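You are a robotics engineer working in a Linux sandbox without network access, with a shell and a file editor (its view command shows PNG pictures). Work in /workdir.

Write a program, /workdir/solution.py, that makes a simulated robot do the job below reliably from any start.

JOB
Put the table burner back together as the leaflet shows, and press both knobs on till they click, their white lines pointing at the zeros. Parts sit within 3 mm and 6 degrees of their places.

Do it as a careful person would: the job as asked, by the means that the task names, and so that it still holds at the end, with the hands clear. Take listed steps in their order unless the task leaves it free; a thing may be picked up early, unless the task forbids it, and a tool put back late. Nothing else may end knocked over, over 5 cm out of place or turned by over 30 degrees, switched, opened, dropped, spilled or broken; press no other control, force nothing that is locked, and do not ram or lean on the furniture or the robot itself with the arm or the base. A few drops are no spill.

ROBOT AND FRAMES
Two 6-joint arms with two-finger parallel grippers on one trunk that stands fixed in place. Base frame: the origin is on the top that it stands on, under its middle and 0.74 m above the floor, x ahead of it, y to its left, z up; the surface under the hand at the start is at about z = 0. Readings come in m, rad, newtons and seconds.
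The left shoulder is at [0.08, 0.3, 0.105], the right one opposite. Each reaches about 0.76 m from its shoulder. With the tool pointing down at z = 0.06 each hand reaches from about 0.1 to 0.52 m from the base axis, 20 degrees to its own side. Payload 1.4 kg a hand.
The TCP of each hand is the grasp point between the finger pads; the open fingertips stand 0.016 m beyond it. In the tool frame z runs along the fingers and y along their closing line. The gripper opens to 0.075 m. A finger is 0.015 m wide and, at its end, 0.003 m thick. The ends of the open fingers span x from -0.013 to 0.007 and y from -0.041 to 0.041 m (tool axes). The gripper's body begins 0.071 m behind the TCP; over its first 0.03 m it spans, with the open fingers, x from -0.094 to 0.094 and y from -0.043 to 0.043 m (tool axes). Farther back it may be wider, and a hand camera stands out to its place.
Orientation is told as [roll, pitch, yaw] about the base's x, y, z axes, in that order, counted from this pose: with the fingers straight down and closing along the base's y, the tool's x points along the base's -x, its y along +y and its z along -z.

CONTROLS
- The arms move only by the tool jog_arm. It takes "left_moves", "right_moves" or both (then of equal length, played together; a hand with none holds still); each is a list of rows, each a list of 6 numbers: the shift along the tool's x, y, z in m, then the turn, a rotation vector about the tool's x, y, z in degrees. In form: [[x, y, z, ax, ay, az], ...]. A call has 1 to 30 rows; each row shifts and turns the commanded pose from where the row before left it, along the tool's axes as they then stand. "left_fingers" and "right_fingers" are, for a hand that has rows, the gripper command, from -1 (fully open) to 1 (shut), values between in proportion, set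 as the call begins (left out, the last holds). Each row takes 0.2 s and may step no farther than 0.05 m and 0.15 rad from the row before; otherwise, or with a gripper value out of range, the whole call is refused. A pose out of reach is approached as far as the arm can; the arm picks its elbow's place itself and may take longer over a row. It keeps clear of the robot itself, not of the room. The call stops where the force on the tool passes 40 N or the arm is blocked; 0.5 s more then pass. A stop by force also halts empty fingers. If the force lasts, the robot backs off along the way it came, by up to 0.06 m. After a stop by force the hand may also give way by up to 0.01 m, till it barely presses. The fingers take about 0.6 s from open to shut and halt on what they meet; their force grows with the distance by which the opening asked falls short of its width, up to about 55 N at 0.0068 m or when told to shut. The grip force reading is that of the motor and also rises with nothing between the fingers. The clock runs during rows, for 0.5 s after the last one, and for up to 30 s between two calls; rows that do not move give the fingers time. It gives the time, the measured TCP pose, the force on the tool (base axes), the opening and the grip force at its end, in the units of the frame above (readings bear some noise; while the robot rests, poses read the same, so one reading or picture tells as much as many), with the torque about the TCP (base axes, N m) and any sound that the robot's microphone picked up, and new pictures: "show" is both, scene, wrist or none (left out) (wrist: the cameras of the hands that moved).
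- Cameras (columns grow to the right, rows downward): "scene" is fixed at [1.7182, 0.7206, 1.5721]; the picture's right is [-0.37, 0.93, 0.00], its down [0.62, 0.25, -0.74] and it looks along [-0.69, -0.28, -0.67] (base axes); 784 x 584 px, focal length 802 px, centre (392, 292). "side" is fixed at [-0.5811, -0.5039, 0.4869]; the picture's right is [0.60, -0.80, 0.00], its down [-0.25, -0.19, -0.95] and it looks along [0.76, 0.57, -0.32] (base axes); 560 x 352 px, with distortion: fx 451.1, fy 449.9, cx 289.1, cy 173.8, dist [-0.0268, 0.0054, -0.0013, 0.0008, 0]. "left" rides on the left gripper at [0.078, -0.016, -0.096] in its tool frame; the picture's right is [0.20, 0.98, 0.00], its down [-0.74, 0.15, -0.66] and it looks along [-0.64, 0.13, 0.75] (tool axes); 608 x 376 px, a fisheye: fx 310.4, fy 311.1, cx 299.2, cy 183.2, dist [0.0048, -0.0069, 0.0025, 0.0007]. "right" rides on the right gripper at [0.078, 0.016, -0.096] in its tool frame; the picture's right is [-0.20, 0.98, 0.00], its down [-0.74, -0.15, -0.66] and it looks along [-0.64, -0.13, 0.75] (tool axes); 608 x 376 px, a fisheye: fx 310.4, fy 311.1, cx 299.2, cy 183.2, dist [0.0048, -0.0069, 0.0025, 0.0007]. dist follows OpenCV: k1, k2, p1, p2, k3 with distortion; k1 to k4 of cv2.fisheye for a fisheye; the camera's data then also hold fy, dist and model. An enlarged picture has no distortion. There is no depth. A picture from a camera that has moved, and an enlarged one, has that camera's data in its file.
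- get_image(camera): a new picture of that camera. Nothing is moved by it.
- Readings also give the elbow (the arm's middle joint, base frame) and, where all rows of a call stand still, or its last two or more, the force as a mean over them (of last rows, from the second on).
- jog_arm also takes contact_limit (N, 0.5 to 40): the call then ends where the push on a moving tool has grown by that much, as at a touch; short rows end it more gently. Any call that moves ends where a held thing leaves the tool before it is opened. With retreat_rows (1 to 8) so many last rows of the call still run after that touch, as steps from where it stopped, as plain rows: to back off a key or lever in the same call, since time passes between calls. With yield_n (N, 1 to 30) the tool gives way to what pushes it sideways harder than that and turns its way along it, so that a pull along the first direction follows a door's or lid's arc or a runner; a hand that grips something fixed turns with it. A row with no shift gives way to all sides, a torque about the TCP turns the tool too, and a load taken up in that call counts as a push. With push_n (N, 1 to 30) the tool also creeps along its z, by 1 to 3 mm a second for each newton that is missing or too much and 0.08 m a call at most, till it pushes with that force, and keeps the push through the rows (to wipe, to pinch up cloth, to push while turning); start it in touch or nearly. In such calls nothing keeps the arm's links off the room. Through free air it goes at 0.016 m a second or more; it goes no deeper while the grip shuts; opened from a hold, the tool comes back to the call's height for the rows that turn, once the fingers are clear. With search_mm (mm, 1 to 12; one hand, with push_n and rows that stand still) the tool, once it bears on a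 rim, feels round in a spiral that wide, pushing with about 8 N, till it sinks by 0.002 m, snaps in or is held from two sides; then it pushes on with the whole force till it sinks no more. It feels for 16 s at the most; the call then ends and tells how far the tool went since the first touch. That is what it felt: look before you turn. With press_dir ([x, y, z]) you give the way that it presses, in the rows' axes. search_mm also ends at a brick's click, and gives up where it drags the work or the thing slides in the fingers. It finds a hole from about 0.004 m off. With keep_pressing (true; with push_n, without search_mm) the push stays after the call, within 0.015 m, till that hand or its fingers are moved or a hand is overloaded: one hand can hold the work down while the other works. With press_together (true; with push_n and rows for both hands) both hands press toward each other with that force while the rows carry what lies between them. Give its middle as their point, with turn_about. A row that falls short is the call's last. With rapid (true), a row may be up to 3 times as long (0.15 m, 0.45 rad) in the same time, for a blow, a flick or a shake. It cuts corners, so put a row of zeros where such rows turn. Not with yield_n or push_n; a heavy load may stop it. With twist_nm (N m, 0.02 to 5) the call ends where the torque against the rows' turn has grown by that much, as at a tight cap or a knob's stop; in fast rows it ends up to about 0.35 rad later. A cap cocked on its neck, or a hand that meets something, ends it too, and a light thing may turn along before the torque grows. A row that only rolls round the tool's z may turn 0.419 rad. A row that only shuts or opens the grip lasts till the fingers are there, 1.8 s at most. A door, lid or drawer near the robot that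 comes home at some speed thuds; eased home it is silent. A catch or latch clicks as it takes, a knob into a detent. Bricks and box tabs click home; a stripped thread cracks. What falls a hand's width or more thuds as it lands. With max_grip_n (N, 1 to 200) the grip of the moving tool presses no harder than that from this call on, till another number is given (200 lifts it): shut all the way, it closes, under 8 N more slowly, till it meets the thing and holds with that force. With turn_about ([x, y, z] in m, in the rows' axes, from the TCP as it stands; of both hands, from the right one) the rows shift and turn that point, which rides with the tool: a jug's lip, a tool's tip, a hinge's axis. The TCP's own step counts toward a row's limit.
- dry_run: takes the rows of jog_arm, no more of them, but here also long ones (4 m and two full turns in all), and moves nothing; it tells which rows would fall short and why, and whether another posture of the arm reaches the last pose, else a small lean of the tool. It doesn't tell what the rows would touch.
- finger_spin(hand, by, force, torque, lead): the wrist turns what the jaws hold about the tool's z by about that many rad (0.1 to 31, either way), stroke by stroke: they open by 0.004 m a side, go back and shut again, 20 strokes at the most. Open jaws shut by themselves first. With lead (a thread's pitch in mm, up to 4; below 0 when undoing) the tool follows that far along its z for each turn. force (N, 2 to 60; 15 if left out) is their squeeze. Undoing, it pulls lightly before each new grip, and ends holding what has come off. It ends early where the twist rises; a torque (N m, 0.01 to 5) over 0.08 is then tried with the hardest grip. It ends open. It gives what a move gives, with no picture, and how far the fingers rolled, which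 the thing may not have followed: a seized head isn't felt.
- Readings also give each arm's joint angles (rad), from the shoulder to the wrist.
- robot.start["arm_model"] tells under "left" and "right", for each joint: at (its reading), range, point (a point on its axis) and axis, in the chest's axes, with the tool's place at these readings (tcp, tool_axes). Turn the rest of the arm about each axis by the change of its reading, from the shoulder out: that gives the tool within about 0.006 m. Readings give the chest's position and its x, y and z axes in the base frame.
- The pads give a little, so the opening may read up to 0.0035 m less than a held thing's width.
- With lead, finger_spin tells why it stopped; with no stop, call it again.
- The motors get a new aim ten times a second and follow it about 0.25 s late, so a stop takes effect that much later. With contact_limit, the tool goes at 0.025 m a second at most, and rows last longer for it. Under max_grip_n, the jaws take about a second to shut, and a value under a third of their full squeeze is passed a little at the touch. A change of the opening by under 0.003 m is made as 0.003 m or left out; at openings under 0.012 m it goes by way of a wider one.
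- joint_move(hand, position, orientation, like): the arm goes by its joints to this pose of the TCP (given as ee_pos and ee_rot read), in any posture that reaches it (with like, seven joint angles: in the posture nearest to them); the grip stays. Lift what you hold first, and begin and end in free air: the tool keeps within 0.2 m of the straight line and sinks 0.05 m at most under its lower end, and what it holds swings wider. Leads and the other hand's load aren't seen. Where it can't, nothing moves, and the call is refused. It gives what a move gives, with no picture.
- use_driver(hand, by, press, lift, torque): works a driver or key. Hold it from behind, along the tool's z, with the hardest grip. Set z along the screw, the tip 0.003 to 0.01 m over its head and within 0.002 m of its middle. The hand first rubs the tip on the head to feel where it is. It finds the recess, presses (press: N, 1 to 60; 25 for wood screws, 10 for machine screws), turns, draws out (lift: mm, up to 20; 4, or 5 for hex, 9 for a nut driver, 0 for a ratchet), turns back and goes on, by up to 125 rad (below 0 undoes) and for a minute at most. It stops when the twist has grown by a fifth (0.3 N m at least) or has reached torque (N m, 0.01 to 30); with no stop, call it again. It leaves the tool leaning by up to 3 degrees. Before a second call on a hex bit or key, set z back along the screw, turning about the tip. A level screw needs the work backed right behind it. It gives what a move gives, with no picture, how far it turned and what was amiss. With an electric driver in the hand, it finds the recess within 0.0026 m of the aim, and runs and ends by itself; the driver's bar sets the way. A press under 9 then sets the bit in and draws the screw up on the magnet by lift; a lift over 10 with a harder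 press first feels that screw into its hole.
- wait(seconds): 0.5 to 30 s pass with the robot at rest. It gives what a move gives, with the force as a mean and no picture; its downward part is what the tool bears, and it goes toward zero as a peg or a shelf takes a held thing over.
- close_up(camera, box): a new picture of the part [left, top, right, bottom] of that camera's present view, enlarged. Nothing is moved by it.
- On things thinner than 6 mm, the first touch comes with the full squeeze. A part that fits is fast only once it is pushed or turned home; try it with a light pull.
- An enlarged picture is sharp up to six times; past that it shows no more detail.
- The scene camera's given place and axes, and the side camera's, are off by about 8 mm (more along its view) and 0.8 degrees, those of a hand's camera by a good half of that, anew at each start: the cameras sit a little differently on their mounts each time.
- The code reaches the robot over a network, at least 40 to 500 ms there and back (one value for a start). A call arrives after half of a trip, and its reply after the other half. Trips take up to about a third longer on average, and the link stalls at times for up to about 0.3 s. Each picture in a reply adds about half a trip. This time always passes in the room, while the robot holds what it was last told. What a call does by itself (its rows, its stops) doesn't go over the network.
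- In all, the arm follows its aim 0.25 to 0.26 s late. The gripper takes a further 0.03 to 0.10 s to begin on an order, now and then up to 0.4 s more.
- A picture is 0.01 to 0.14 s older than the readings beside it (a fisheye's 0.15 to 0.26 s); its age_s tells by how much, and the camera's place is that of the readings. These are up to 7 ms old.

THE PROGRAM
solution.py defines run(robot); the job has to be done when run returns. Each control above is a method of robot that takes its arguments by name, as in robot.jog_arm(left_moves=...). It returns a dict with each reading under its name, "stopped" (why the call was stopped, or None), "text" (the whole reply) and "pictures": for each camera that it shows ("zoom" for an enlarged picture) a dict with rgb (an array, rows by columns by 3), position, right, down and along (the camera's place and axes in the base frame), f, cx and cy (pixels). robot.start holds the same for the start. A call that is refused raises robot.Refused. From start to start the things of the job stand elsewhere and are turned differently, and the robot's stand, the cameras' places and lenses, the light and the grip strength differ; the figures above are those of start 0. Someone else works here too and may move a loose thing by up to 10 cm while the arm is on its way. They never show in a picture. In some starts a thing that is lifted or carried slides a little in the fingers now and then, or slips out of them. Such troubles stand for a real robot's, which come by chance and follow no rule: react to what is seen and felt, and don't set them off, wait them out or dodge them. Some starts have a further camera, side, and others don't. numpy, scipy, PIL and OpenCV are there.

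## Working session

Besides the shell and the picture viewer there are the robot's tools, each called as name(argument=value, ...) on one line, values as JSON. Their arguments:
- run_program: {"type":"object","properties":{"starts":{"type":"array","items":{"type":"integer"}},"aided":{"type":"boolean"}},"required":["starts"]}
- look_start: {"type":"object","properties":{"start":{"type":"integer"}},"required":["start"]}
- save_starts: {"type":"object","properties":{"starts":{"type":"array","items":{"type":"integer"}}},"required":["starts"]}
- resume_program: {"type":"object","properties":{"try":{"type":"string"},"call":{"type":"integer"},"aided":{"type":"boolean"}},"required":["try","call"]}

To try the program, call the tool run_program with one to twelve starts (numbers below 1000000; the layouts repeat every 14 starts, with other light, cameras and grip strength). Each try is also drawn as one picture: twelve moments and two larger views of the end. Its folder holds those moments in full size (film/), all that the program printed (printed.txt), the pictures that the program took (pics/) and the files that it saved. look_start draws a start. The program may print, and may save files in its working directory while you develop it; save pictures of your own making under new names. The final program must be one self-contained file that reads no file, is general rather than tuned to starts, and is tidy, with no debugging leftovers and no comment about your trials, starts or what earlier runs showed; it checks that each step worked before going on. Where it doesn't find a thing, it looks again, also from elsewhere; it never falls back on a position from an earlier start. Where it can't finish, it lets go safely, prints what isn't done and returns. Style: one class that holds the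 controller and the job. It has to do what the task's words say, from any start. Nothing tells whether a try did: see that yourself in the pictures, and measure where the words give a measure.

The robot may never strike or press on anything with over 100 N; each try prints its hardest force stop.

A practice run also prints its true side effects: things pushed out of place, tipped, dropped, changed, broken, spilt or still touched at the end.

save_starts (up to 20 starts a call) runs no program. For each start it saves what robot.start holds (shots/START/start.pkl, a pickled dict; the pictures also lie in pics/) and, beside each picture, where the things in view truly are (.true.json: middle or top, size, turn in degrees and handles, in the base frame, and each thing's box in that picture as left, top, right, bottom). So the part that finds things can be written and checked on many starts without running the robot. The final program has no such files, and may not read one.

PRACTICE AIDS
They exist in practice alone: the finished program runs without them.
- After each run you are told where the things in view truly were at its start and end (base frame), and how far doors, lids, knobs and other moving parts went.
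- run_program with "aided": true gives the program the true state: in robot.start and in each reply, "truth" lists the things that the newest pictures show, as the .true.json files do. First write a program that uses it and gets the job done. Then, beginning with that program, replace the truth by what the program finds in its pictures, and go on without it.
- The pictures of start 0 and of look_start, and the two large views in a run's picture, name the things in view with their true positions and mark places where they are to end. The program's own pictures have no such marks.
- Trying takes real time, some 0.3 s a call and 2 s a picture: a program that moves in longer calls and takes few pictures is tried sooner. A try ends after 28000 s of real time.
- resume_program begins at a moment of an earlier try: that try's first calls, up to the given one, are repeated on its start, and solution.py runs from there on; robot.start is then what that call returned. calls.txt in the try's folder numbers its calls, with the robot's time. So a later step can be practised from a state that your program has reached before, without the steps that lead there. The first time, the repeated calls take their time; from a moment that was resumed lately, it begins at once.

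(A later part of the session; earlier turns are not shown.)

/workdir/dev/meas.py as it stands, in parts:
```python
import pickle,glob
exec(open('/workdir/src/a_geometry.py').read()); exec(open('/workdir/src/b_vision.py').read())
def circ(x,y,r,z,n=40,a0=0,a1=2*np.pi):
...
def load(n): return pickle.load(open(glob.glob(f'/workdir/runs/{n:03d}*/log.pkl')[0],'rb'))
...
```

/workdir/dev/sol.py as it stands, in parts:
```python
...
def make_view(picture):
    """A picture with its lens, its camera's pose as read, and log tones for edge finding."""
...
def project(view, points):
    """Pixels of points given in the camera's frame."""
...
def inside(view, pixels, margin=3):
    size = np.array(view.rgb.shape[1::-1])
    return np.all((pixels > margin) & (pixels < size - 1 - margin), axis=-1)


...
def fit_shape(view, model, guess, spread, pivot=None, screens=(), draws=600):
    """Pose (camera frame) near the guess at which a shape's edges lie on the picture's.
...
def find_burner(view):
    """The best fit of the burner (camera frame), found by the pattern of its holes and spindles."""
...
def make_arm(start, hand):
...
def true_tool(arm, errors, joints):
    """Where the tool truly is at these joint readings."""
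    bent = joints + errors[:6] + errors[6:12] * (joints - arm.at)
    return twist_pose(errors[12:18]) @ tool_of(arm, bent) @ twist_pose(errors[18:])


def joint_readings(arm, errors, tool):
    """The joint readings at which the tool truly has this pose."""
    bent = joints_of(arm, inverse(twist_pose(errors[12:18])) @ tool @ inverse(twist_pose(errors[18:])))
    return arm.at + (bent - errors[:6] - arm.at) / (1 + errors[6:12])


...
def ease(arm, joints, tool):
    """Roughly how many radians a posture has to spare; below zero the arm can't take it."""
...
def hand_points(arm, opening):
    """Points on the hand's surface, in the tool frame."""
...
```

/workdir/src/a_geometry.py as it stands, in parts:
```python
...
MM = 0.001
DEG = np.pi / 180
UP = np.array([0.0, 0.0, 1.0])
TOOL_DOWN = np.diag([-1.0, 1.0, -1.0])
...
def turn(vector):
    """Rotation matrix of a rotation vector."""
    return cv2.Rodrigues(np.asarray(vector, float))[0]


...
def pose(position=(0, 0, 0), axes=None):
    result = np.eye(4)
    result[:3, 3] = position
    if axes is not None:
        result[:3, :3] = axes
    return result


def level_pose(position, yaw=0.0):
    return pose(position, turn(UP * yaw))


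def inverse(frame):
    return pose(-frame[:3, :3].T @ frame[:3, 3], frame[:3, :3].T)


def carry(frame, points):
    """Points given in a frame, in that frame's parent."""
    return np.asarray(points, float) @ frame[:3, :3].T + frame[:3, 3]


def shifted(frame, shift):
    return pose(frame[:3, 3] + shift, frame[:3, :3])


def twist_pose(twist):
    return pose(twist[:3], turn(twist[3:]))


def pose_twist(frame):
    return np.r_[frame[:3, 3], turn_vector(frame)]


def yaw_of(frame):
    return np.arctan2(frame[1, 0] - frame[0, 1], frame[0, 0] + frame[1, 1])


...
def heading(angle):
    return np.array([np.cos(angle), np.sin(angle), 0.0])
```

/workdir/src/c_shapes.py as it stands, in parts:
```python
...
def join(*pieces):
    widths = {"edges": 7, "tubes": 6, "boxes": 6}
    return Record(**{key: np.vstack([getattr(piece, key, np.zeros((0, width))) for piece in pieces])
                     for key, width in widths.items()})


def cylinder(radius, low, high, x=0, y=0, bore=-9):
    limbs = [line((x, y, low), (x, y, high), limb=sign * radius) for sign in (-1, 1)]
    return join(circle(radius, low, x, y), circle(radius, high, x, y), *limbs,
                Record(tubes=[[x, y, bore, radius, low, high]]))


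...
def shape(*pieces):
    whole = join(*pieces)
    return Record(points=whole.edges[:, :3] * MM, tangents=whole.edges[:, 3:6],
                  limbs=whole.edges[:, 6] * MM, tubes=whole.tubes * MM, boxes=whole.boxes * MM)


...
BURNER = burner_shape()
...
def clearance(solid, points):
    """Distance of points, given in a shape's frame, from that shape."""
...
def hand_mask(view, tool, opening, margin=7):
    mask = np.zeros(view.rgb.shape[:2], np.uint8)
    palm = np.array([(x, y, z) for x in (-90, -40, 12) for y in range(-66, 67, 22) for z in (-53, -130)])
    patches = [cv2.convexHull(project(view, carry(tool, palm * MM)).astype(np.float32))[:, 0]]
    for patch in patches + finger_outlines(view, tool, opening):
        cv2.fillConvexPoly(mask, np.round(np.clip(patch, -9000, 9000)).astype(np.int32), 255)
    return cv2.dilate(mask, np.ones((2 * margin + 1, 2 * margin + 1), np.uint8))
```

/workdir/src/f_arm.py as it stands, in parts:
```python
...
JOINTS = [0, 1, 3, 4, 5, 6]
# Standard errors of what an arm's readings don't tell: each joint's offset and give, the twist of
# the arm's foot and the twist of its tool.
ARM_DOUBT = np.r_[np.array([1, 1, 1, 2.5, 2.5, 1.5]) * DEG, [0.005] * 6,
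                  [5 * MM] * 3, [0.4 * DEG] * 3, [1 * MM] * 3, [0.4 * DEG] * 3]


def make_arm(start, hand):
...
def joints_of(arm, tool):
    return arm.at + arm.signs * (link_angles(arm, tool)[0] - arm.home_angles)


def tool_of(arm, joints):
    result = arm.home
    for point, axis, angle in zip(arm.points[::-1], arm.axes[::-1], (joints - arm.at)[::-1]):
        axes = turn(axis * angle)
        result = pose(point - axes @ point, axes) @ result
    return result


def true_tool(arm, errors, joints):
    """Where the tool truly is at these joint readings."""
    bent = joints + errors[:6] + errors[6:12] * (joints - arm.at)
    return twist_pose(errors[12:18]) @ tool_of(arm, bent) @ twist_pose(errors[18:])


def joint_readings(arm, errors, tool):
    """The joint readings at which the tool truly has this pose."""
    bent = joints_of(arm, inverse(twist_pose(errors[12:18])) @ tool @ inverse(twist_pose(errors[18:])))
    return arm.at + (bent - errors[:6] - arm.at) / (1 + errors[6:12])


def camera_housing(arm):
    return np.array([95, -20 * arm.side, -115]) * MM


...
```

```bash
cd /workdir; cat dev/base.py; cat dev/t1.py; cat dev/mont.py; ls runs/006_start2; python3 - <<'E'
import pickle,json
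import numpy as np
np.set_printoptions(precision=3,suppress=True,linewidth=200)
for s in range(14):
    st=pickle.load(open(f'shots/{s}/start.pkl','rb'))
    import glob
    things={}
    for f in glob.glob(f'shots/{s}/**/*.true.json',recursive=True):
        d=json.load(open(f))
        L=d if isinstance(d,list) else d.get('things',d)
        for t in L: things[t['name']]=t
    if s==0: print(list(things.values())[:3])
    print(s, len(things))
E
```

```text
import numpy as np, pickle
from scipy.spatial.transform import Rotation as Rot
R0=np.diag([-1.,1,-1])
IDX=[0,1,3,4,5,6]
def rodr(v):
    return Rot.from_rotvec(v).as_matrix()
class Kin:
    def __init__(s,start,side):
        m=start['arm_model'][side]
        s.at=np.array(m['at'])[IDX]; s.rng=np.array(m['range'])[IDX]
        s.c=np.array(start['chest position'])
        s.pt=np.array(m['point'])[IDX]+s.c; s.ax=np.array(m['axis'])[IDX]
        s.ax/=np.linalg.norm(s.ax,axis=1)[:,None]
        s.tcp=np.array(m['tcp'])+s.c; s.R=np.array(m['tool_axes']).T
    def fk(s,q,full=False):
        R=np.eye(3);t=np.zeros(3);P=[];A=[]
        for i in range(6):
            P.append(R@s.pt[i]+t);A.append(R@s.ax[i])
            Ri=rodr(s.ax[i]*(q[i]-s.at[i]))
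            t=t+R@(s.pt[i]-Ri@s.pt[i]);R=R@Ri
        p=R@s.tcp+t
        if full: return p,R@s.R,np.array(P),np.array(A)
        return p,R@s.R
    def ik(s,p,R,q=None):
        q=s.at.copy() if q is None else q.copy()
        for it in range(60):
            pp,RR,P,A=s.fk(q,True)
            e=np.r_[p-pp,0.3*Rot.from_matrix(R@RR.T).as_rotvec()]
            if np.linalg.norm(e)<1e-5:break
            J=np.r_[np.cross(A,pp-P).T,0.3*A.T]
            dq=np.linalg.solve(J.T@J+1e-5*np.eye(6),J.T@e)
            q=np.clip(q+dq*min(1,0.4/np.abs(dq).max()),s.rng[:,0],s.rng[:,1])
        return q,np.linalg.norm(e)
def ee_R(rot):
    return Rot.from_euler('xyz',rot).as_matrix()@R0
def toolR(yaw,tilt):
    return rodr([0,0,yaw])@rodr([0,-tilt,0])@R0
class Dev:
    def __init__(s,robot):
        s.r=robot; s.last=robot.start; s.log=[('start',{},s.strip(robot.start),None)]
        s.cmd={h:(np.array(s.last[h+'_ee_pos']),ee_R(s.last[h+'_ee_rot'])) for h in ('left','right')}
    def strip(s,r):
        return r
    def call(s,name,**kw):
        r=getattr(s.r,name)(**kw)
        if 'left_ee_pos' in r: s.last=r
        s.log.append((name,kw,s.strip(r),dict(s.cmd)))
        return r
    def pose(s,h): return np.array(s.last[h+'_ee_pos']),ee_R(s.last[h+'_ee_rot'])
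    def go(s,h,p,R,step=0.03,still=0,**kw):
        p0,Ra=s.cmd[h]; p=np.array(p,float)
        rv=Rot.from_matrix(Ra.T@R).as_rotvec()
        n=max(1,int(np.ceil(max(np.linalg.norm(p-p0)/step,np.linalg.norm(rv)/0.13))))
        rows=[]
        for i in range(n):
            Ri=Ra@rodr(rv*i/n)
            rows.append([float(x) for x in np.r_[Ri.T@(p-p0)/n,np.degrees(rv/n)]])
        rows+=[[0.]*6]*still
        s.cmd[h]=(p,R)
        if 'fingers' in kw: kw[h+'_fingers']=kw.pop('fingers')
        for i in range(0,len(rows),30):
            r=s.call('jog_arm',**{h+'_moves':rows[i:i+30]},**kw)
        pm,Rm=s.pose(h)
        if r['stopped'] or 'out of reach' in r['text']:
            s.cmd[h]=(pm,Rm); print('SHORT',[l for l in r['text'].split('\n') if 'out of reach' in l])
        print(len(s.log)-1,h,'t',r['time'],'cmd',np.round(p,4),'err',np.round((pm-p)*1000,1),np.round(np.degrees(Rot.from_matrix(Rm@R.T).as_rotvec()),1),'F',r[h+'_contact_force'],'op',r[h+'_opening'],r[h+'_finger_force'],r['stopped'] or '')
        return r
    def save(s):
        pickle.dump(s.log,open('log.pkl','wb'))
BASE={'left':np.array([.06,.3]),'right':np.array([.06,-.3])}
def radial(h,p):
    d=np.array(p[:2])-BASE[h]; return np.arctan2(d[1],d[0])
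def proj(cam,P):
    d=np.atleast_2d(P)-cam['position']
    x,y,z=d@cam['right'],d@cam['down'],d@cam['along']
    if cam.get('model')=='fisheye':
        r=np.hypot(x,y)+1e-12;th=np.arctan2(r,z);k=cam['dist']
        s=th*(1+k[0]*th**2+k[1]*th**4+k[2]*th**6+k[3]*th**8)/r
    else: s=1/z
    return np.c_[cam['cx']+cam['f']*x*s,cam['cy']+cam.get('fy',cam['f'])*y*s]
def zoom_at(d,name,cam,p,w):
    u,v=proj(cam,p)[0];H,W=cam['rgb'].shape[:2]
    return d.call('close_up',camera=name,box=[int(max(0,u-w)),int(max(0,v-w)),int(min(W,u+w)),int(min(H,v+w))])
def things(robot,name,side=None):
    return [t for t in robot.start['truth'] if name in t['name'] and (side is None or (t['centre'][1]>0)==(side=='left'))]
from sol import *
import pickle,time
np.set_printoptions(linewidth=200,suppress=True)
U=np.array([MM]*3+[DEG]*3)
def rt(r,h): return pose(r[h+'_ee_pos'],Rotation.from_euler('xyz',r[h+'_ee_rot']).as_matrix()@TOOL_DOWN)
L=pickle.load(open('../runs/006_start7/log.pkl','rb'))
for h,i in (('left',3),('left',16),('right',20),('right',33)):
    arm=make_arm(L[0][2],h);T=rt(L[i][2],h);q=joints_of(arm,T)
    print((q-np.array(L[i][2][h+'_joint angles'])[JOINTS]).round(3),(pose_twist(inverse(T)@tool_of(arm,q))/U).round(2),arm.home_angles.round(2))
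for run,h,idx in (('007_start2','left',(3,5,7,9)),('007_start2','right',(51,53,55,57))):
    L=pickle.load(open(f'../runs/{run}/log.pkl','rb'))
    for i in idx:
        v=make_view(L[i][2]['pictures']['zoom']);T=inverse(v.read)@rt(L[i-1][2],h);t=time.time()
        f=fit_fingers(v,T,L[i-1][2][h+'_opening']);print(h,round(f.score,2),f.count,(pose_twist(inverse(T)@f.pose)/U).round(2),round(time.time()-t,2))
for run in ('006_start2','006_start7'):
    L=pickle.load(open(f'../runs/{run}/log.pkl','rb'));o=[];t=time.time()
    for i in list(range(1,17))+list(range(18,34)):
        h='left' if i<17 else 'right';v=make_view(L[i][2]['pictures'][h]);v.camera=v.read
        v.mask=hand_mask(v,inverse(v.read)@rt(L[i][2],h),.075,12)
        f=find_burner(v);o.append((i,round(float(f.score),2),round(yaw_of(v.camera@f.pose)/DEG) if f.score else None))
    print(o,time.time()-t)
import sys,glob
from PIL import Image,ImageDraw
import numpy as np
def mont(ims,out,cols=3,scale=1.0,labels=None):
    ims=[Image.open(i) if isinstance(i,str) else Image.fromarray(i) if isinstance(i,np.ndarray) else i for i in ims]
    ims=[i.convert('RGB').resize((int(i.width*scale),int(i.height*scale)),Image.LANCZOS) for i in ims]
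    w=max(i.width for i in ims);h=max(i.height for i in ims)
    cols=min(cols,len(ims))
    W=Image.new('RGB',(w*cols,h*((len(ims)+cols-1)//cols)))
    for k,im in enumerate(ims):
        if labels: ImageDraw.Draw(im).text((3,3),str(labels[k]),fill=(255,255,0))
        W.paste(im,((k%cols)*w,(k//cols)*h))
    W.save(out)
if __name__=='__main__':
    out,cols,scale=sys.argv[1],int(sys.argv[2]),float(sys.argv[3])
    fs=sys.argv[4:]
    mont(fs,out,cols,scale,[f.split('/')[-1] for f in fs])
calls.txt
film
film.png
log.pkl
pics
printed.txt
solution.py
[{'name': 'table burner', 'centre': [0.29, 0.1, 0.033], 'size': [0.32, 0.21, 0.065], 'yaw': -60.0, 'tilt': 0, 'foot_top_z': [0.0, 0.065], 'box': [-53, -170, 341, 151]}, {'name': 'drip ring', 'centre': [0.229, -0.302, 0.011], 'size': [0.102, 0.102, 0.013], 'yaw': -89.0, 'tilt': 0, 'foot_top_z': [0.004, 0.017]}, {'name': 'large burner body', 'centre': [0.413, 0.388, 0.022], 'size': [0.054, 0.054, 0.036], 'yaw': -98.0, 'tilt': 0, 'foot_top_z': [0.004, 0.04], 'box': [386, 106, 468, 186]}]
0 13
1 13
2 13
3 13
4 13
5 13
6 13
7 13
8 13
9 13
10 13
11 13
12 13
13 13
```

View /workdir/start0/pics/000_scene.png

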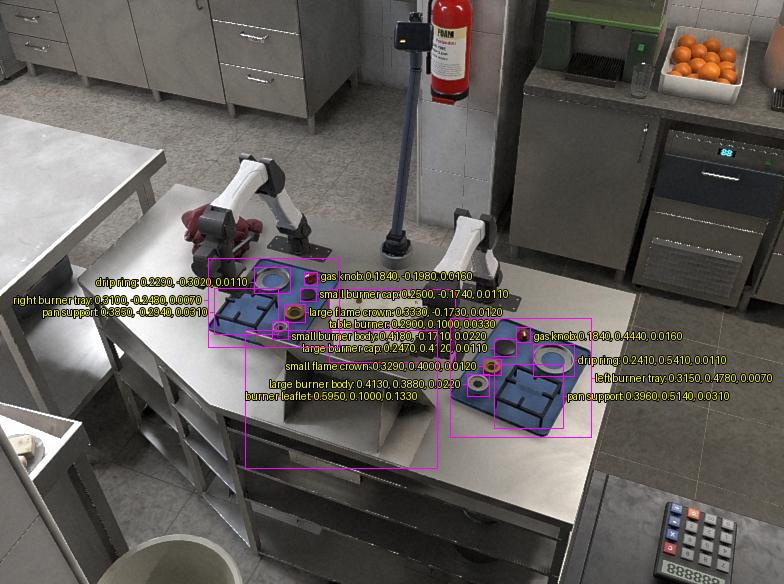

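```bash
cd /workdir; cat > dev/lay.py <<'E'
import pickle,json,glob
import numpy as np
def layout(s):
    things=[]
    for f in glob.glob(f'/workdir/shots/{s}/**/*.true.json',recursive=True):
        for t in json.load(open(f)):
            if not any(u['name']==t['name'] and np.allclose(u['centre'],t['centre'],atol=2e-3) for u in things): things.append(t)
    return things
def start(s): return pickle.load(open(f'/workdir/shots/{s}/start.pkl','rb'))
if __name__=='__main__':
    for s in range(14):
        T=layout(s)
        out=[]
        for t in sorted(T,key=lambda t:(t['centre'][1]<0,t['name'])):
            n=''.join(w[:2] for w in t['name'].split())
            c=t['centre']
            out.append(f"{n}({c[0]:.2f},{c[1]:.2f}"+(f",{t['yaw']:.0f}" if n in('tabu','pasu','gakn','lebutr','ributr') else '')+")")
        print(s,len(T),' '.join(out))
    print({t['name']:t['size'] for t in T})
E
python3 dev/lay.py
```

```text
Traceback (most recent call last):
  File "/workdir/dev/lay.py", line 12, in <module>
    T=layout(s)
  File "/workdir/dev/lay.py", line 7, in layout
    if not any(u['name']==t['name'] and np.allclose(u['centre'],t['centre'],atol=2e-3) for u in things): things.append(t)
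           ~~~^^^^^^^^^^^^^^^^^^^^^^^^^^^^^^^^^^^^^^^^^^^^^^^^^^^^^^^^^^^^^^^^^^^^^^^^^^^^^^^^^^^^^^^^^
  File "/workdir/dev/lay.py", line 7, in <genexpr>
    if not any(u['name']==t['name'] and np.allclose(u['centre'],t['centre'],atol=2e-3) for u in things): things.append(t)
               ~^^^^^^^^
TypeError: string indices must be integers, not 'str'
```

```bash
cd /workdir; sed -i "s/for t in json.load(open(f)):/for t in json.load(open(f))['things']:/" dev/lay.py; python3 dev/lay.py
```

```text
0 16 bule(0.59,0.10) drri(0.24,0.54) gakn(0.18,0.44,-63) labubo(0.41,0.39) labuca(0.25,0.41) lebutr(0.32,0.48,-98) pasu(0.40,0.51,-98) smflcr(0.33,0.40) tabu(0.29,0.10,-60) drri(0.23,-0.30) gakn(0.18,-0.20,-124) laflcr(0.33,-0.17) pasu(0.39,-0.29,-89) ributr(0.31,-0.25,-89) smbubo(0.42,-0.17) smbuca(0.25,-0.17)
1 16 bule(0.65,0.05) drri(0.27,0.41) gakn(0.23,0.30,-53) labubo(0.47,0.29) labuca(0.30,0.28) lebutr(0.35,0.36,-88) pasu(0.43,0.41,-88) smflcr(0.38,0.28) tabu(0.31,0.06,-165) drri(0.31,-0.38) gakn(0.14,-0.25,127) laflcr(0.41,-0.25) pasu(0.47,-0.36,-86) ributr(0.39,-0.32,-86) smbubo(0.49,-0.24) smbuca(0.33,-0.25)
2 16 bule(0.65,0.09) drri(0.27,0.45) gakn(0.23,0.35,-53) labubo(0.47,0.33) labuca(0.30,0.33) lebutr(0.35,0.40,-88) pasu(0.43,0.45,-88) smflcr(0.38,0.33) tabu(0.30,0.06,159) drri(0.28,-0.35) gakn(0.25,-0.25,90) laflcr(0.39,-0.23) pasu(0.44,-0.35,-91) ributr(0.36,-0.30,-91) smbubo(0.47,-0.23) smbuca(0.31,-0.22)
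3 16 bule(0.65,0.10) drri(0.27,0.48) gakn(0.23,0.37,-51) labubo(0.47,0.36) labuca(0.30,0.35) lebutr(0.35,0.43,-86) pasu(0.43,0.48,-86) smflcr(0.38,0.36) tabu(0.36,0.14,-179) drri(0.28,-0.32) gakn(0.25,-0.21,-116) laflcr(0.39,-0.20) pasu(0.44,-0.32,-92) ributr(0.36,-0.27,-92) smbubo(0.47,-0.20) smbuca(0.31,-0.19)
4 16 bule(0.64,0.12) drri(0.27,0.42) gakn(0.22,0.32,-62) labubo(0.45,0.27) labuca(0.28,0.29) lebutr(0.35,0.36,-97) pasu(0.43,0.40,-97) smflcr(0.36,0.28) tabu(0.26,0.04,173) drri(0.27,-0.33) gakn(0.25,-0.24,-86) laflcr(0.39,-0.22) pasu(0.43,-0.34,-96) ributr(0.36,-0.29,-96) smbubo(0.48,-0.23) smbuca(0.31,-0.21)
5 16 bule(0.65,0.03) drri(0.25,0.46) gakn(0.21,0.35,-51) labubo(0.45,0.34) labuca(0.28,0.33) lebutr(0.33,0.41,-86) pasu(0.40,0.46,-86) smflcr(0.36,0.34) tabu(0.32,0.04,-130) drri(0.28,-0.35) gakn(0.24,-0.27,-171) laflcr(0.39,-0.23) pasu(0.43,-0.35,-90) ributr(0.36,-0.30,-90) smbubo(0.47,-0.23) smbuca(0.30,-0.23)
6 16 bule(0.65,0.05) drri(0.27,0.41) gakn(0.23,0.30,-52) labubo(0.47,0.29) labuca(0.30,0.28) lebutr(0.35,0.36,-87) pasu(0.43,0.41,-87) smflcr(0.38,0.29) tabu(0.29,0.02,21) drri(0.28,-0.37) gakn(0.24,-0.25,-126) laflcr(0.40,-0.26) pasu(0.44,-0.38,-95) ributr(0.37,-0.33,-95) smbubo(0.49,-0.26) smbuca(0.32,-0.25)
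7 16 drri(0.27,0.41) gakn(0.20,0.32,-67) labubo(0.43,0.24) labuca(0.26,0.28) lebutr(0.33,0.34,-102) pasu(0.42,0.37,-102) smflcr(0.34,0.26) bule(0.65,-0.05) drri(0.29,-0.45) gakn(0.17,-0.37,41) laflcr(0.40,-0.32) pasu(0.45,-0.44,-90) ributr(0.38,-0.40,-90) smbubo(0.48,-0.32) smbuca(0.32,-0.32) tabu(0.29,-0.06,-140)
8 16 bule(0.65,0.05) drri(0.28,0.45) gakn(0.23,0.35,-62) labubo(0.46,0.30) labuca(0.29,0.32) lebutr(0.36,0.39,-97) pasu(0.44,0.43,-97) smflcr(0.37,0.31) tabu(0.29,0.07,-165) drri(0.27,-0.35) gakn(0.23,-0.24,-151) laflcr(0.38,-0.23) pasu(0.43,-0.35,-89) ributr(0.35,-0.30,-89) smbubo(0.46,-0.22) smbuca(0.29,-0.23)
9 16 drri(0.32,0.30) gakn(0.26,0.21,-64) labubo(0.48,0.15) labuca(0.32,0.17) lebutr(0.39,0.24,-99) pasu(0.47,0.27,-99) smflcr(0.40,0.16) bule(0.65,-0.15) drri(0.29,-0.55) gakn(0.06,-0.46,36) laflcr(0.40,-0.42) pasu(0.45,-0.54,-90) ributr(0.38,-0.49,-90) smbubo(0.48,-0.42) smbuca(0.32,-0.42) tabu(0.26,-0.15,81)
10 16 bule(0.65,0.10) drri(0.27,0.55) gakn(0.21,0.46,-65) labubo(0.44,0.39) labuca(0.28,0.42) lebutr(0.34,0.48,-100) pasu(0.43,0.52,-100) smflcr(0.36,0.41) tabu(0.34,0.10,-103) drri(0.29,-0.30) gakn(0.17,-0.20,-9) laflcr(0.40,-0.17) pasu(0.45,-0.29,-90) ributr(0.38,-0.24,-90) smbubo(0.48,-0.17) smbuca(0.32,-0.17)
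11 16 bule(0.65,0.05) drri(0.28,0.43) gakn(0.24,0.32,-53) labubo(0.47,0.31) labuca(0.30,0.30) lebutr(0.36,0.38,-88) pasu(0.43,0.43,-88) smflcr(0.39,0.31) tabu(0.28,0.04,-150) drri(0.29,-0.35) gakn(0.16,-0.23,-63) laflcr(0.40,-0.22) pasu(0.45,-0.34,-90) ributr(0.38,-0.29,-90) smbubo(0.48,-0.22) smbuca(0.32,-0.22)
12 16 bule(0.64,0.07) drri(0.26,0.48) gakn(0.21,0.38,-56) labubo(0.45,0.35) labuca(0.28,0.35) lebutr(0.34,0.43,-91) pasu(0.41,0.47,-91) smflcr(0.36,0.35) tabu(0.27,0.09,167) drri(0.28,-0.37) gakn(0.23,-0.27,-121) laflcr(0.38,-0.23) pasu(0.44,-0.35,-86) ributr(0.36,-0.31,-86) smbubo(0.47,-0.23) smbuca(0.30,-0.24)
13 16 bule(0.59,0.10) drri(0.22,0.47) gakn(0.18,0.37,-55) labubo(0.41,0.34) labuca(0.25,0.34) lebutr(0.30,0.42,-90) pasu(0.38,0.47,-90) smflcr(0.33,0.34) tabu(0.30,0.05,166) drri(0.24,-0.31) gakn(0.18,-0.20,-144) laflcr(0.34,-0.18) pasu(0.40,-0.30,-87) ributr(0.32,-0.26,-87) smbubo(0.42,-0.18) smbuca(0.26,-0.18)
{'table burner': [0.32, 0.21, 0.065], 'drip ring': [0.102, 0.102, 0.013], 'large burner body': [0.054, 0.054, 0.036], 'large flame crown': [0.058, 0.058, 0.016], 'large burner cap': [0.058, 0.058, 0.014], 'pan support': [0.128, 0.128, 0.054], 'small burner body': [0.042, 0.042, 0.036], 'small flame crown': [0.046, 0.046, 0.016], 'small burner cap': [0.046, 0.046, 0.014], 'gas knob': [0.033, 0.034, 0.024], 'right burner tray': [0.265, 0.325, 0.014], 'left burner tray': [0.265, 0.325, 0.014], 'burner leaflet': [0.42, 0.193, 0.265]}
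```

```bash
cd /workdir; df -h . | tail -1; python3 - <<'E'
import re
p='src/f_arm.py'; s=open(p).read()
s=s.replace('''# Standard errors of what an arm's readings don't tell: each joint's offset and give, the twist of
# the arm's foot and the twist of its tool.
ARM_DOUBT = np.r_[np.array([1, 1, 1, 2.5, 2.5, 1.5]) * DEG, [0.005] * 6,
                  [5 * MM] * 3, [0.4 * DEG] * 3, [1 * MM] * 3, [0.4 * DEG] * 3]
''','''# Standard errors of what an arm's readings don't tell: each joint's offset and give, the twist of
# the arm's foot, the lasting twist of its tool and the play that changes with posture and load.
PLAY = spread_of(0.9, 0.2)
ARM_DOUBT = np.r_[np.array([1, 1, 1, 2.5, 2.5, 1.5]) * DEG, [0.005] * 6,
                  spread_of(5, 0.4), spread_of(1, 0.4), PLAY]
''')
s=s.replace("tool_of(arm, bent) @ twist_pose(errors[18:])","tool_of(arm, bent) @ twist_pose(errors[18:24] + errors[24:])")
s=s.replace("    bent = joints_of(arm, inverse(twist_pose(errors[12:18])) @ tool @ inverse(twist_pose(errors[18:])))\n",
"    foot, tip = twist_pose(errors[12:18]), twist_pose(errors[18:24] + errors[24:])\n    bent = joints_of(arm, inverse(foot) @ tool @ inverse(tip))\n")
s=s.replace('''def camera_housing(arm):''','''def stance_pose(arm, azimuth, radius, height, lean=0.0, aside=0.0, roll=0.0):
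    """A tool pose given about the arm's foot; lean tips the fingers outward."""
    axes = turn(UP * azimuth) @ turn([0, -lean, 0]) @ turn([aside, 0, 0]) @ turn(UP * roll) @ TOOL_DOWN
    return pose(arm.foot + heading(azimuth) * radius + UP * height, axes)


def stance_of(arm, tool):
    x, y, z = tool[:3, 3] - arm.foot
    azimuth = np.arctan2(y, x)
    pitch, aside, roll = Rotation.from_matrix(turn(-UP * azimuth) @ tool[:3, :3] @ TOOL_DOWN).as_euler("YXZ")
    return np.array([azimuth, np.hypot(x, y), z, -pitch, aside, roll])


def camera_housing(arm):''')
open(p,'w').write(s)
p='src/a_geometry.py'; s=open(p).read()
s+='''

def distance(frame, other):
    return np.linalg.norm(frame[:3, 3] - other[:3, 3])


def spread_of(shift, angle):
    """Standard errors of a twist, from mm and degrees: one number for all three axes or one for each."""
    return np.r_[np.ones(3) * shift * MM, np.ones(3) * angle * DEG]
'''
open(p,'w').write(s)
E
grep -n "sound\|heard" runs/00*/printed.txt | head -5; python3 - <<'E'
import pickle
L=pickle.load(open('/workdir/runs/005_start13/log.pkl','rb'))
keys=set()
for n,k,r,c in L:
    keys|=set(r)
print(keys)
for n,k,r,c in L:
    if r.get('stopped'): print(n,{a:b for a,b in k.items() if 'moves' not in a},r['stopped'])
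print(L[3][2]['text'][:900])
E
ls runs/005_start13/pics | head; head -5 runs/005_start13/calls.txt | cut -c1-200
```

```text
/dev/vda        252G  1.8G   80G   3% /
{'3.47 times; it has an f, cx and cy of its own', 'left_moment', 'right_mean force', 'chest axes', '4.03 times; it has an f, cx and cy of its own', 'pictures', "left joints allow a turn about the tool's z of", 'right_ee_rot', 'right_moment', 'stopped in row 10 (right hand)', 'time', '1.62 times; it has an f, cx and cy of its own', 'right_opening', 'right_contact_force', '4.31 times; it has an f, cx and cy of its own', 'right hand out of reach, approached as far as the arm can', "right joints allow a turn about the tool's z of", '4.15 times; it has an f, cx and cy of its own', 'head pan, tilt', 'left_ee_pos', 'arm_model', '6.16 times; it has an f, cx and cy of its own', 'left_mean force', '2.77 times; it has an f, cx and cy of its own', 'left_joint angles', 'truth', '6.17 times; it has an f, cx and cy of its own', 'left_ee_rot', 'left_finger_force', 'right_joint angles', 'left_opening', '1.95 times; it has an f, cx and cy of its own', 'right_finger_force', '1.92 times; it has an f, cx and cy of its own', '1.29 times; it has an f, cx and cy of its own', '4.47 times; it has an f, cx and cy of its own', '3.58 times; it has an f, cx and cy of its own', 'stopped', '1.64 times; it has an f, cx and cy of its own', 'left_contact_force', '5.31 times; it has an f, cx and cy of its own', 'chest position', 'left_elbow', 'text', 'right_ee_pos', 'stops so far', 'right_elbow', '5.06 times; it has an f, cx and cy of its own'}
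jog_arm {'right_fingers': -1} stopped in row 10 (right hand): the arm was blocked (hand on something outside); the commanded pose is now the measured one
4.47 times; it has an f, cx and cy of its own
000_left.json
000_left.png
000_right.json
000_right.png
000_scene.json
000_scene.png
000_side.json
000_side.png
002_right.json
002_right.png
1 1.6 s jog_arm
2 2.8 s jog_arm
3 3.1 s close_up
4 4.6 s jog_arm
5 5.0 s close_up
```

```bash
cd /workdir; cat > src/g_move.py <<'E'


# ---------------------------------------------------------------- the job

FULL_OPENING = 75 * MM
GOOD_BURNER = 0.5
GOOD_PART = 0.4
POLE = shape(cylinder(45, 0, 600))


class BurnerJob:
    """Puts the table burner together with both arms, guided by the cameras on the hands.

    A Kalman filter holds the burner's place and the errors of both arms, and every picture of the
    burner refines it. Tool poses are meant as true poses unless they are called read.
    """

    def __init__(self, robot):
        self.robot, self.reading = robot, robot.start
        self.arms = [make_arm(robot.start, hand) for hand in ("left", "right")]
        self.doubt = np.diag(np.r_[1, 1, 3, ARM_DOUBT, ARM_DOUBT] ** 2)
        self.state = np.zeros(len(self.doubt))
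        for arm, errors in zip(self.arms, np.arange(3, len(self.state)).reshape(2, -1)):
            arm.errors, arm.play = errors, errors[-6:]
            arm.lens = make_view(robot.start["pictures"][arm.hand])
            arm.mount, arm.mount_error = inverse(self.read_tool(arm)) @ arm.lens.read, np.eye(4)
            arm.load, arm.hold, arm.parked = None, None, False
        self.loose, self.fitted, self.surveys = [], [], []

    # ------------------------------------------------------------ moving

    def read_tool(self, arm):
        axes = Rotation.from_euler("xyz", self.reading[f"{arm.hand}_ee_rot"]).as_matrix()
        return pose(self.reading[f"{arm.hand}_ee_pos"], axes @ TOOL_DOWN)

    def tool(self, arm):
        return true_tool(arm, self.state[arm.errors], joints_of(arm, self.read_tool(arm)))

    def opening(self, arm):
        return self.reading[f"{arm.hand}_opening"]

    def spare(self, arm, tool):
        return ease(arm, joint_readings(arm, self.state[arm.errors], tool), tool)

    def jog(self, arm, rows, opening=None, **options):
        """Runs rows, and tells whether they ran to their end."""
        if opening is not None:
            options[f"{arm.hand}_fingers"] = float(np.clip(1 - 2 * opening / FULL_OPENING, -1, 1))
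        self.reading = self.robot.jog_arm(**{f"{arm.hand}_moves": np.array(rows).tolist()}, **options)
        return not self.reading["stopped"] and "out of reach" not in self.reading["text"]

    def set_fingers(self, arm, opening):
        self.jog(arm, np.zeros((2, 6)), opening)

    def follow(self, arm, path, stride=30 * MM, **options):
        """Takes the tool through a list of poses, and tells whether it got to the end."""
        stations = [self.read_tool(arm)]
        for tool in path:
            here = stations[-1]
            twist = pose_twist(inverse(here) @ tool_of(arm, joint_readings(arm, self.state[arm.errors], tool)))
            count = 1 + int(max(np.linalg.norm(twist[:3]) / stride, np.linalg.norm(twist[3:]) / 0.14))
            stations += [here @ twist_pose(twist * (k + 1) / count) for k in range(count)]
        rows = [pose_twist(inverse(a) @ b) / [1, 1, 1, DEG, DEG, DEG] for a, b in zip(stations, stations[1:])]
        return all(self.jog(arm, rows[k:k + 30], **options) for k in range(0, len(rows), 30))

    def settle(self, arm, tool, within=0.7 * MM):
        """Brings the tool to rest at a pose in free air nearby."""
        for _ in range(3):
            if not self.follow(arm, [tool, tool], 15 * MM) or distance(self.tool(arm), tool) < within:
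                break

    def lower(self, arm, tool):
        """Sinks gently to a pose, and gives the height that is left where something bears the tool."""
        for _ in range(4):
            before = self.tool(arm)[2, 3]
            if self.follow(arm, [tool], 5 * MM, contact_limit=9) or before - self.tool(arm)[2, 3] < 1 * MM:
                break
        return self.tool(arm)[2, 3] - tool[2, 3]

    def outline(self, arm, opening):
        """Points on the hand and on what it holds, in the tool frame."""
        held = carry(arm.hold, arm.load.kind.hull) if arm.load else np.zeros((0, 3))
        return np.vstack([hand_points(arm, opening), held])

    def gap(self, points, ignored=None):
        """How far each point is from the things about, and from the leaflet that leans back behind them."""
        things = self.things(ignored)
        back = max(carry(frame, solid.points)[:, 0].max() for solid, frame in self.things())
        self.back = max(back + 15 * MM, getattr(self, "back", 0.47))
        gaps = self.back + 0.4 * points[:, 2] - points[:, 0]
        for solid, frame in things:
            local = carry(inverse(frame), points)
            near = np.all(np.abs(local) < solid.extent + 30 * MM, axis=1)
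            gaps[near] = np.minimum(gaps[near], clearance(solid, local[near]))
        return gaps

    def raised(self, arm, stance, outline, level):
        """The pose nearest a stance that the arm can take with the whole outline above a level."""
        for lean in sorted(range(-15, 40, 3), key=abs):
            tool = stance_pose(arm, *stance[:3], stance[3] + lean * DEG, *stance[4:])
            tool = shifted(tool, UP * max(0, level - carry(tool, outline)[:, 2].min()))
            if self.spare(arm, tool) > 0:
                return tool
        return None

    def route(self, arm, goal, outline):
        """The lowest clear way to a pose: the poses up, those across and those down."""
        def climb(tool, level):
            levels = np.arange(carry(tool, outline)[:, 2].min(), level, 12 * MM)[1:]
            return [self.raised(arm, stance_of(arm, tool), outline, z) for z in (*levels, level)]

        start = self.tool(arm)
        first, last = stance_of(arm, start), stance_of(arm, goal)
        shares = np.linspace(0, 1, 3 + int(max(np.abs(last - first) / [0.07, 0.025, 0.025, 0.1, 0.1, 0.12])))
        best = Record(gap=-np.inf)
        for level, inward in product(np.arange(0.08, 0.15, 0.015), (0, 0.5, 1)):
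            stances = first + shares[:, None] * (last - first)
            stances[:, 1] += inward * np.sin(np.pi * shares) * (0.27 - stances[:, 1])
            way = Record(up=climb(start, level), down=climb(goal, level)[::-1] + [goal],
                         across=[self.raised(arm, stance, outline, level) for stance in stances])
            if all(tool is not None for tool in way.up + way.across + way.down):
                way.gap = self.gap(np.vstack([carry(tool, outline) for tool in way.across])).min()
                best = max(best, way, key=lambda way: way.gap)
            if best.gap > 17 * MM:
                break
        if best.gap <= 0:
            raise RuntimeError(f"the {arm.hand} hand has no clear way")
        return best

    def travel(self, arm, goal, opening=None):
        """Takes the tool over the work to a pose, after the other hand has made way."""
        for other in self.arms:
            if other is not arm and not other.parked:
                self.park(other)
        self.go(arm, goal, opening)

    def go(self, arm, goal, opening=None):
        arm.parked = False
        self.loosen(arm)
        for _ in range(3):
            way = self.route(arm, goal, self.outline(arm, max(self.opening(arm), opening or 0)))
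            if (self.follow(arm, way.up) and self.follow(arm, way.across[1:], opening=opening)
                    and self.follow(arm, way.down + [goal])) or distance(self.tool(arm), goal) < 5 * MM:
                return
        raise RuntimeError(f"the {arm.hand} hand was held up on its way")

    def park(self, arm):
        self.go(arm, stance_pose(arm, 40 * DEG * arm.side, 0.23, 0.155))
        arm.parked = True
E
cat > src/h_sense.py <<'E'

    # ------------------------------------------------------------ seeing

    def burner(self, state=None):
        x, y, yaw = (self.state if state is None else state)[:3]
        return level_pose((x, y, 0), yaw)

    def assembly(self, ignored=None):
        """The burner's shape, with the solids of the parts fitted so far."""
        pieces = [(BURNER, np.zeros(3))] + [(part.kind.shape, part.seat[:3, 3])
                                            for part in self.fitted if part is not ignored]
        return Record(**{
            **vars(BURNER), "extent": BURNER.extent + UP * 35 * MM,
            "tubes": np.vstack([solid.tubes + [x, y, 0, 0, z, z] for solid, (x, y, z) in pieces]),
            "boxes": np.vstack([solid.boxes + np.r_[place, place] for solid, place in pieces])})

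    def things(self, ignored=None):
        """Shapes and poses of everything known to stand on the table."""
        burner = [(self.assembly(ignored), self.burner())] if self.state[:2].any() else []
        return [(POLE, np.eye(4)), *burner,
                *[(part.kind.shape, part.pose) for part in self.loose if part is not ignored]]

    def screens(self, view, ignored=None):
        return [(solid, inverse(view.camera) @ frame) for solid, frame in self.things(ignored)]

    def loosen(self, arm):
        """Forgets the play of an arm whose posture or load changes."""
        self.state[arm.play] = self.doubt[arm.play] = self.doubt[:, arm.play] = 0
        self.doubt[arm.play, arm.play] = PLAY ** 2

    def look(self, arm, points=None):
        """A picture from a hand's camera, enlarged around the points if they leave room for that."""
        half = np.inf
        if points is not None:
            pixels = project(arm.lens, carry(inverse(self.tool(arm) @ arm.mount_error @ arm.mount), points))
            middle, half = (pixels.min(0) + pixels.max(0)) / 2, max(120, np.ptp(pixels, axis=0).max() / 2 + 25)
        if half < 200 and inside(arm.lens, middle, 20):
            box = np.r_[np.maximum(middle - half, 0), np.minimum(middle + half, arm.lens.rgb.shape[1::-1])]
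            picture = self.robot.close_up(camera=arm.hand, box=box.astype(int).tolist())["pictures"]["zoom"]
        else:
            picture = self.robot.get_image(camera=arm.hand)["pictures"][arm.hand]
        view = make_view(picture)
        view.arm, view.opening, view.joints = arm, self.opening(arm), joints_of(arm, self.read_tool(arm))
        view.mount = inverse(self.read_tool(arm)) @ view.read
        return self.locate(view)

    def locate(self, view):
        """Gives a view its camera's pose and the mask of the hand, by what is known now."""
        view.tool = inverse(view.arm.mount_error @ view.mount)
        view.camera = true_tool(view.arm, self.state[view.arm.errors], view.joints) @ inverse(view.tool)
        view.mask = hand_mask(view, view.tool, view.opening)
        return view

    def sight_burner(self, view):
        """Refines the filter by a picture, and tells whether the burner was seen in it."""
        def predicted(state):
            return inverse(true_tool(arm, state[arm.errors], view.joints)) @ self.burner(state)

        def slopes_at(state):
            back = inverse(predicted(state))
            return np.transpose([pose_twist(predicted(state + 1e-6 * unit) @ back) / 1e-6
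                                 for unit in np.eye(len(state))])

        arm, model = view.arm, self.assembly()
        screens = [(arm.load.kind.shape, view.tool @ arm.hold)] if arm.load else []
        self.doubt[arm.play, arm.play] += (PLAY / 2) ** 2
        self.doubt[:3, :3] += np.diag([0.2 * MM, 0.2 * MM, 0.05 * DEG]) ** 2
        slopes = slopes_at(self.state)
        spread = np.minimum(1.5 * np.sqrt(np.diag(slopes @ self.doubt @ slopes.T)), spread_of(10, 3))
        fit = fit_shape(view, model, view.tool @ predicted(self.state), spread, view.tool, screens)
        if fit.score < GOOD_BURNER or fit.count < 40:
            found = find_burner(view, model, screens)
            if found.score < GOOD_BURNER:
                return False
            fit = fit_shape(view, model, found.pose, spread_of(2, 1), view.tool, screens)
            seen = view.camera @ fit.pose
            if np.any(np.abs(pose_twist(inverse(self.burner()) @ seen)) > 3 * spread):
                self.state[:3] = *seen[:2, 3], yaw_of(seen)
                self.doubt[:3, :3] += np.eye(3)
        state, info = self.state, fit.info / 4
        for _ in range(3):
            slopes = slopes_at(state)
            miss = pose_twist(inverse(view.tool) @ fit.pose @ inverse(predicted(state)))
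            gain = self.doubt @ slopes.T @ np.linalg.solve(info @ slopes @ self.doubt @ slopes.T + np.eye(6), info)
            state = self.state + gain @ (miss + slopes @ (state - self.state))
        doubt = self.doubt - gain @ slopes @ self.doubt
        self.state, self.doubt = state, (doubt + doubt.T) / 2
        self.locate(view)
        return True

    def calibrate(self, arm):
        """Finds the burner, and learns from it where the camera and the fingers truly are."""
        for azimuth, radius, lean in product((-45, -20, -70), (0.2, 0.3), (0, 15)):
            self.travel(arm, stance_pose(arm, azimuth * DEG * arm.side, radius + lean / 500, 0.155, lean * DEG), 0.01)
            if self.sight_burner(self.look(arm)):
                break
        else:
            raise RuntimeError("the burner wasn't found")
        azimuth, reach = stance_of(arm, self.burner())[:2]
        middle = arm.foot + heading(azimuth) * min(reach, 0.44)
        outline = self.outline(arm, FULL_OPENING)
        before, views, mounts = (self.state * (np.arange(len(self.state)) < 3), None), [], []
E
echo
```

```text
(no output)
```

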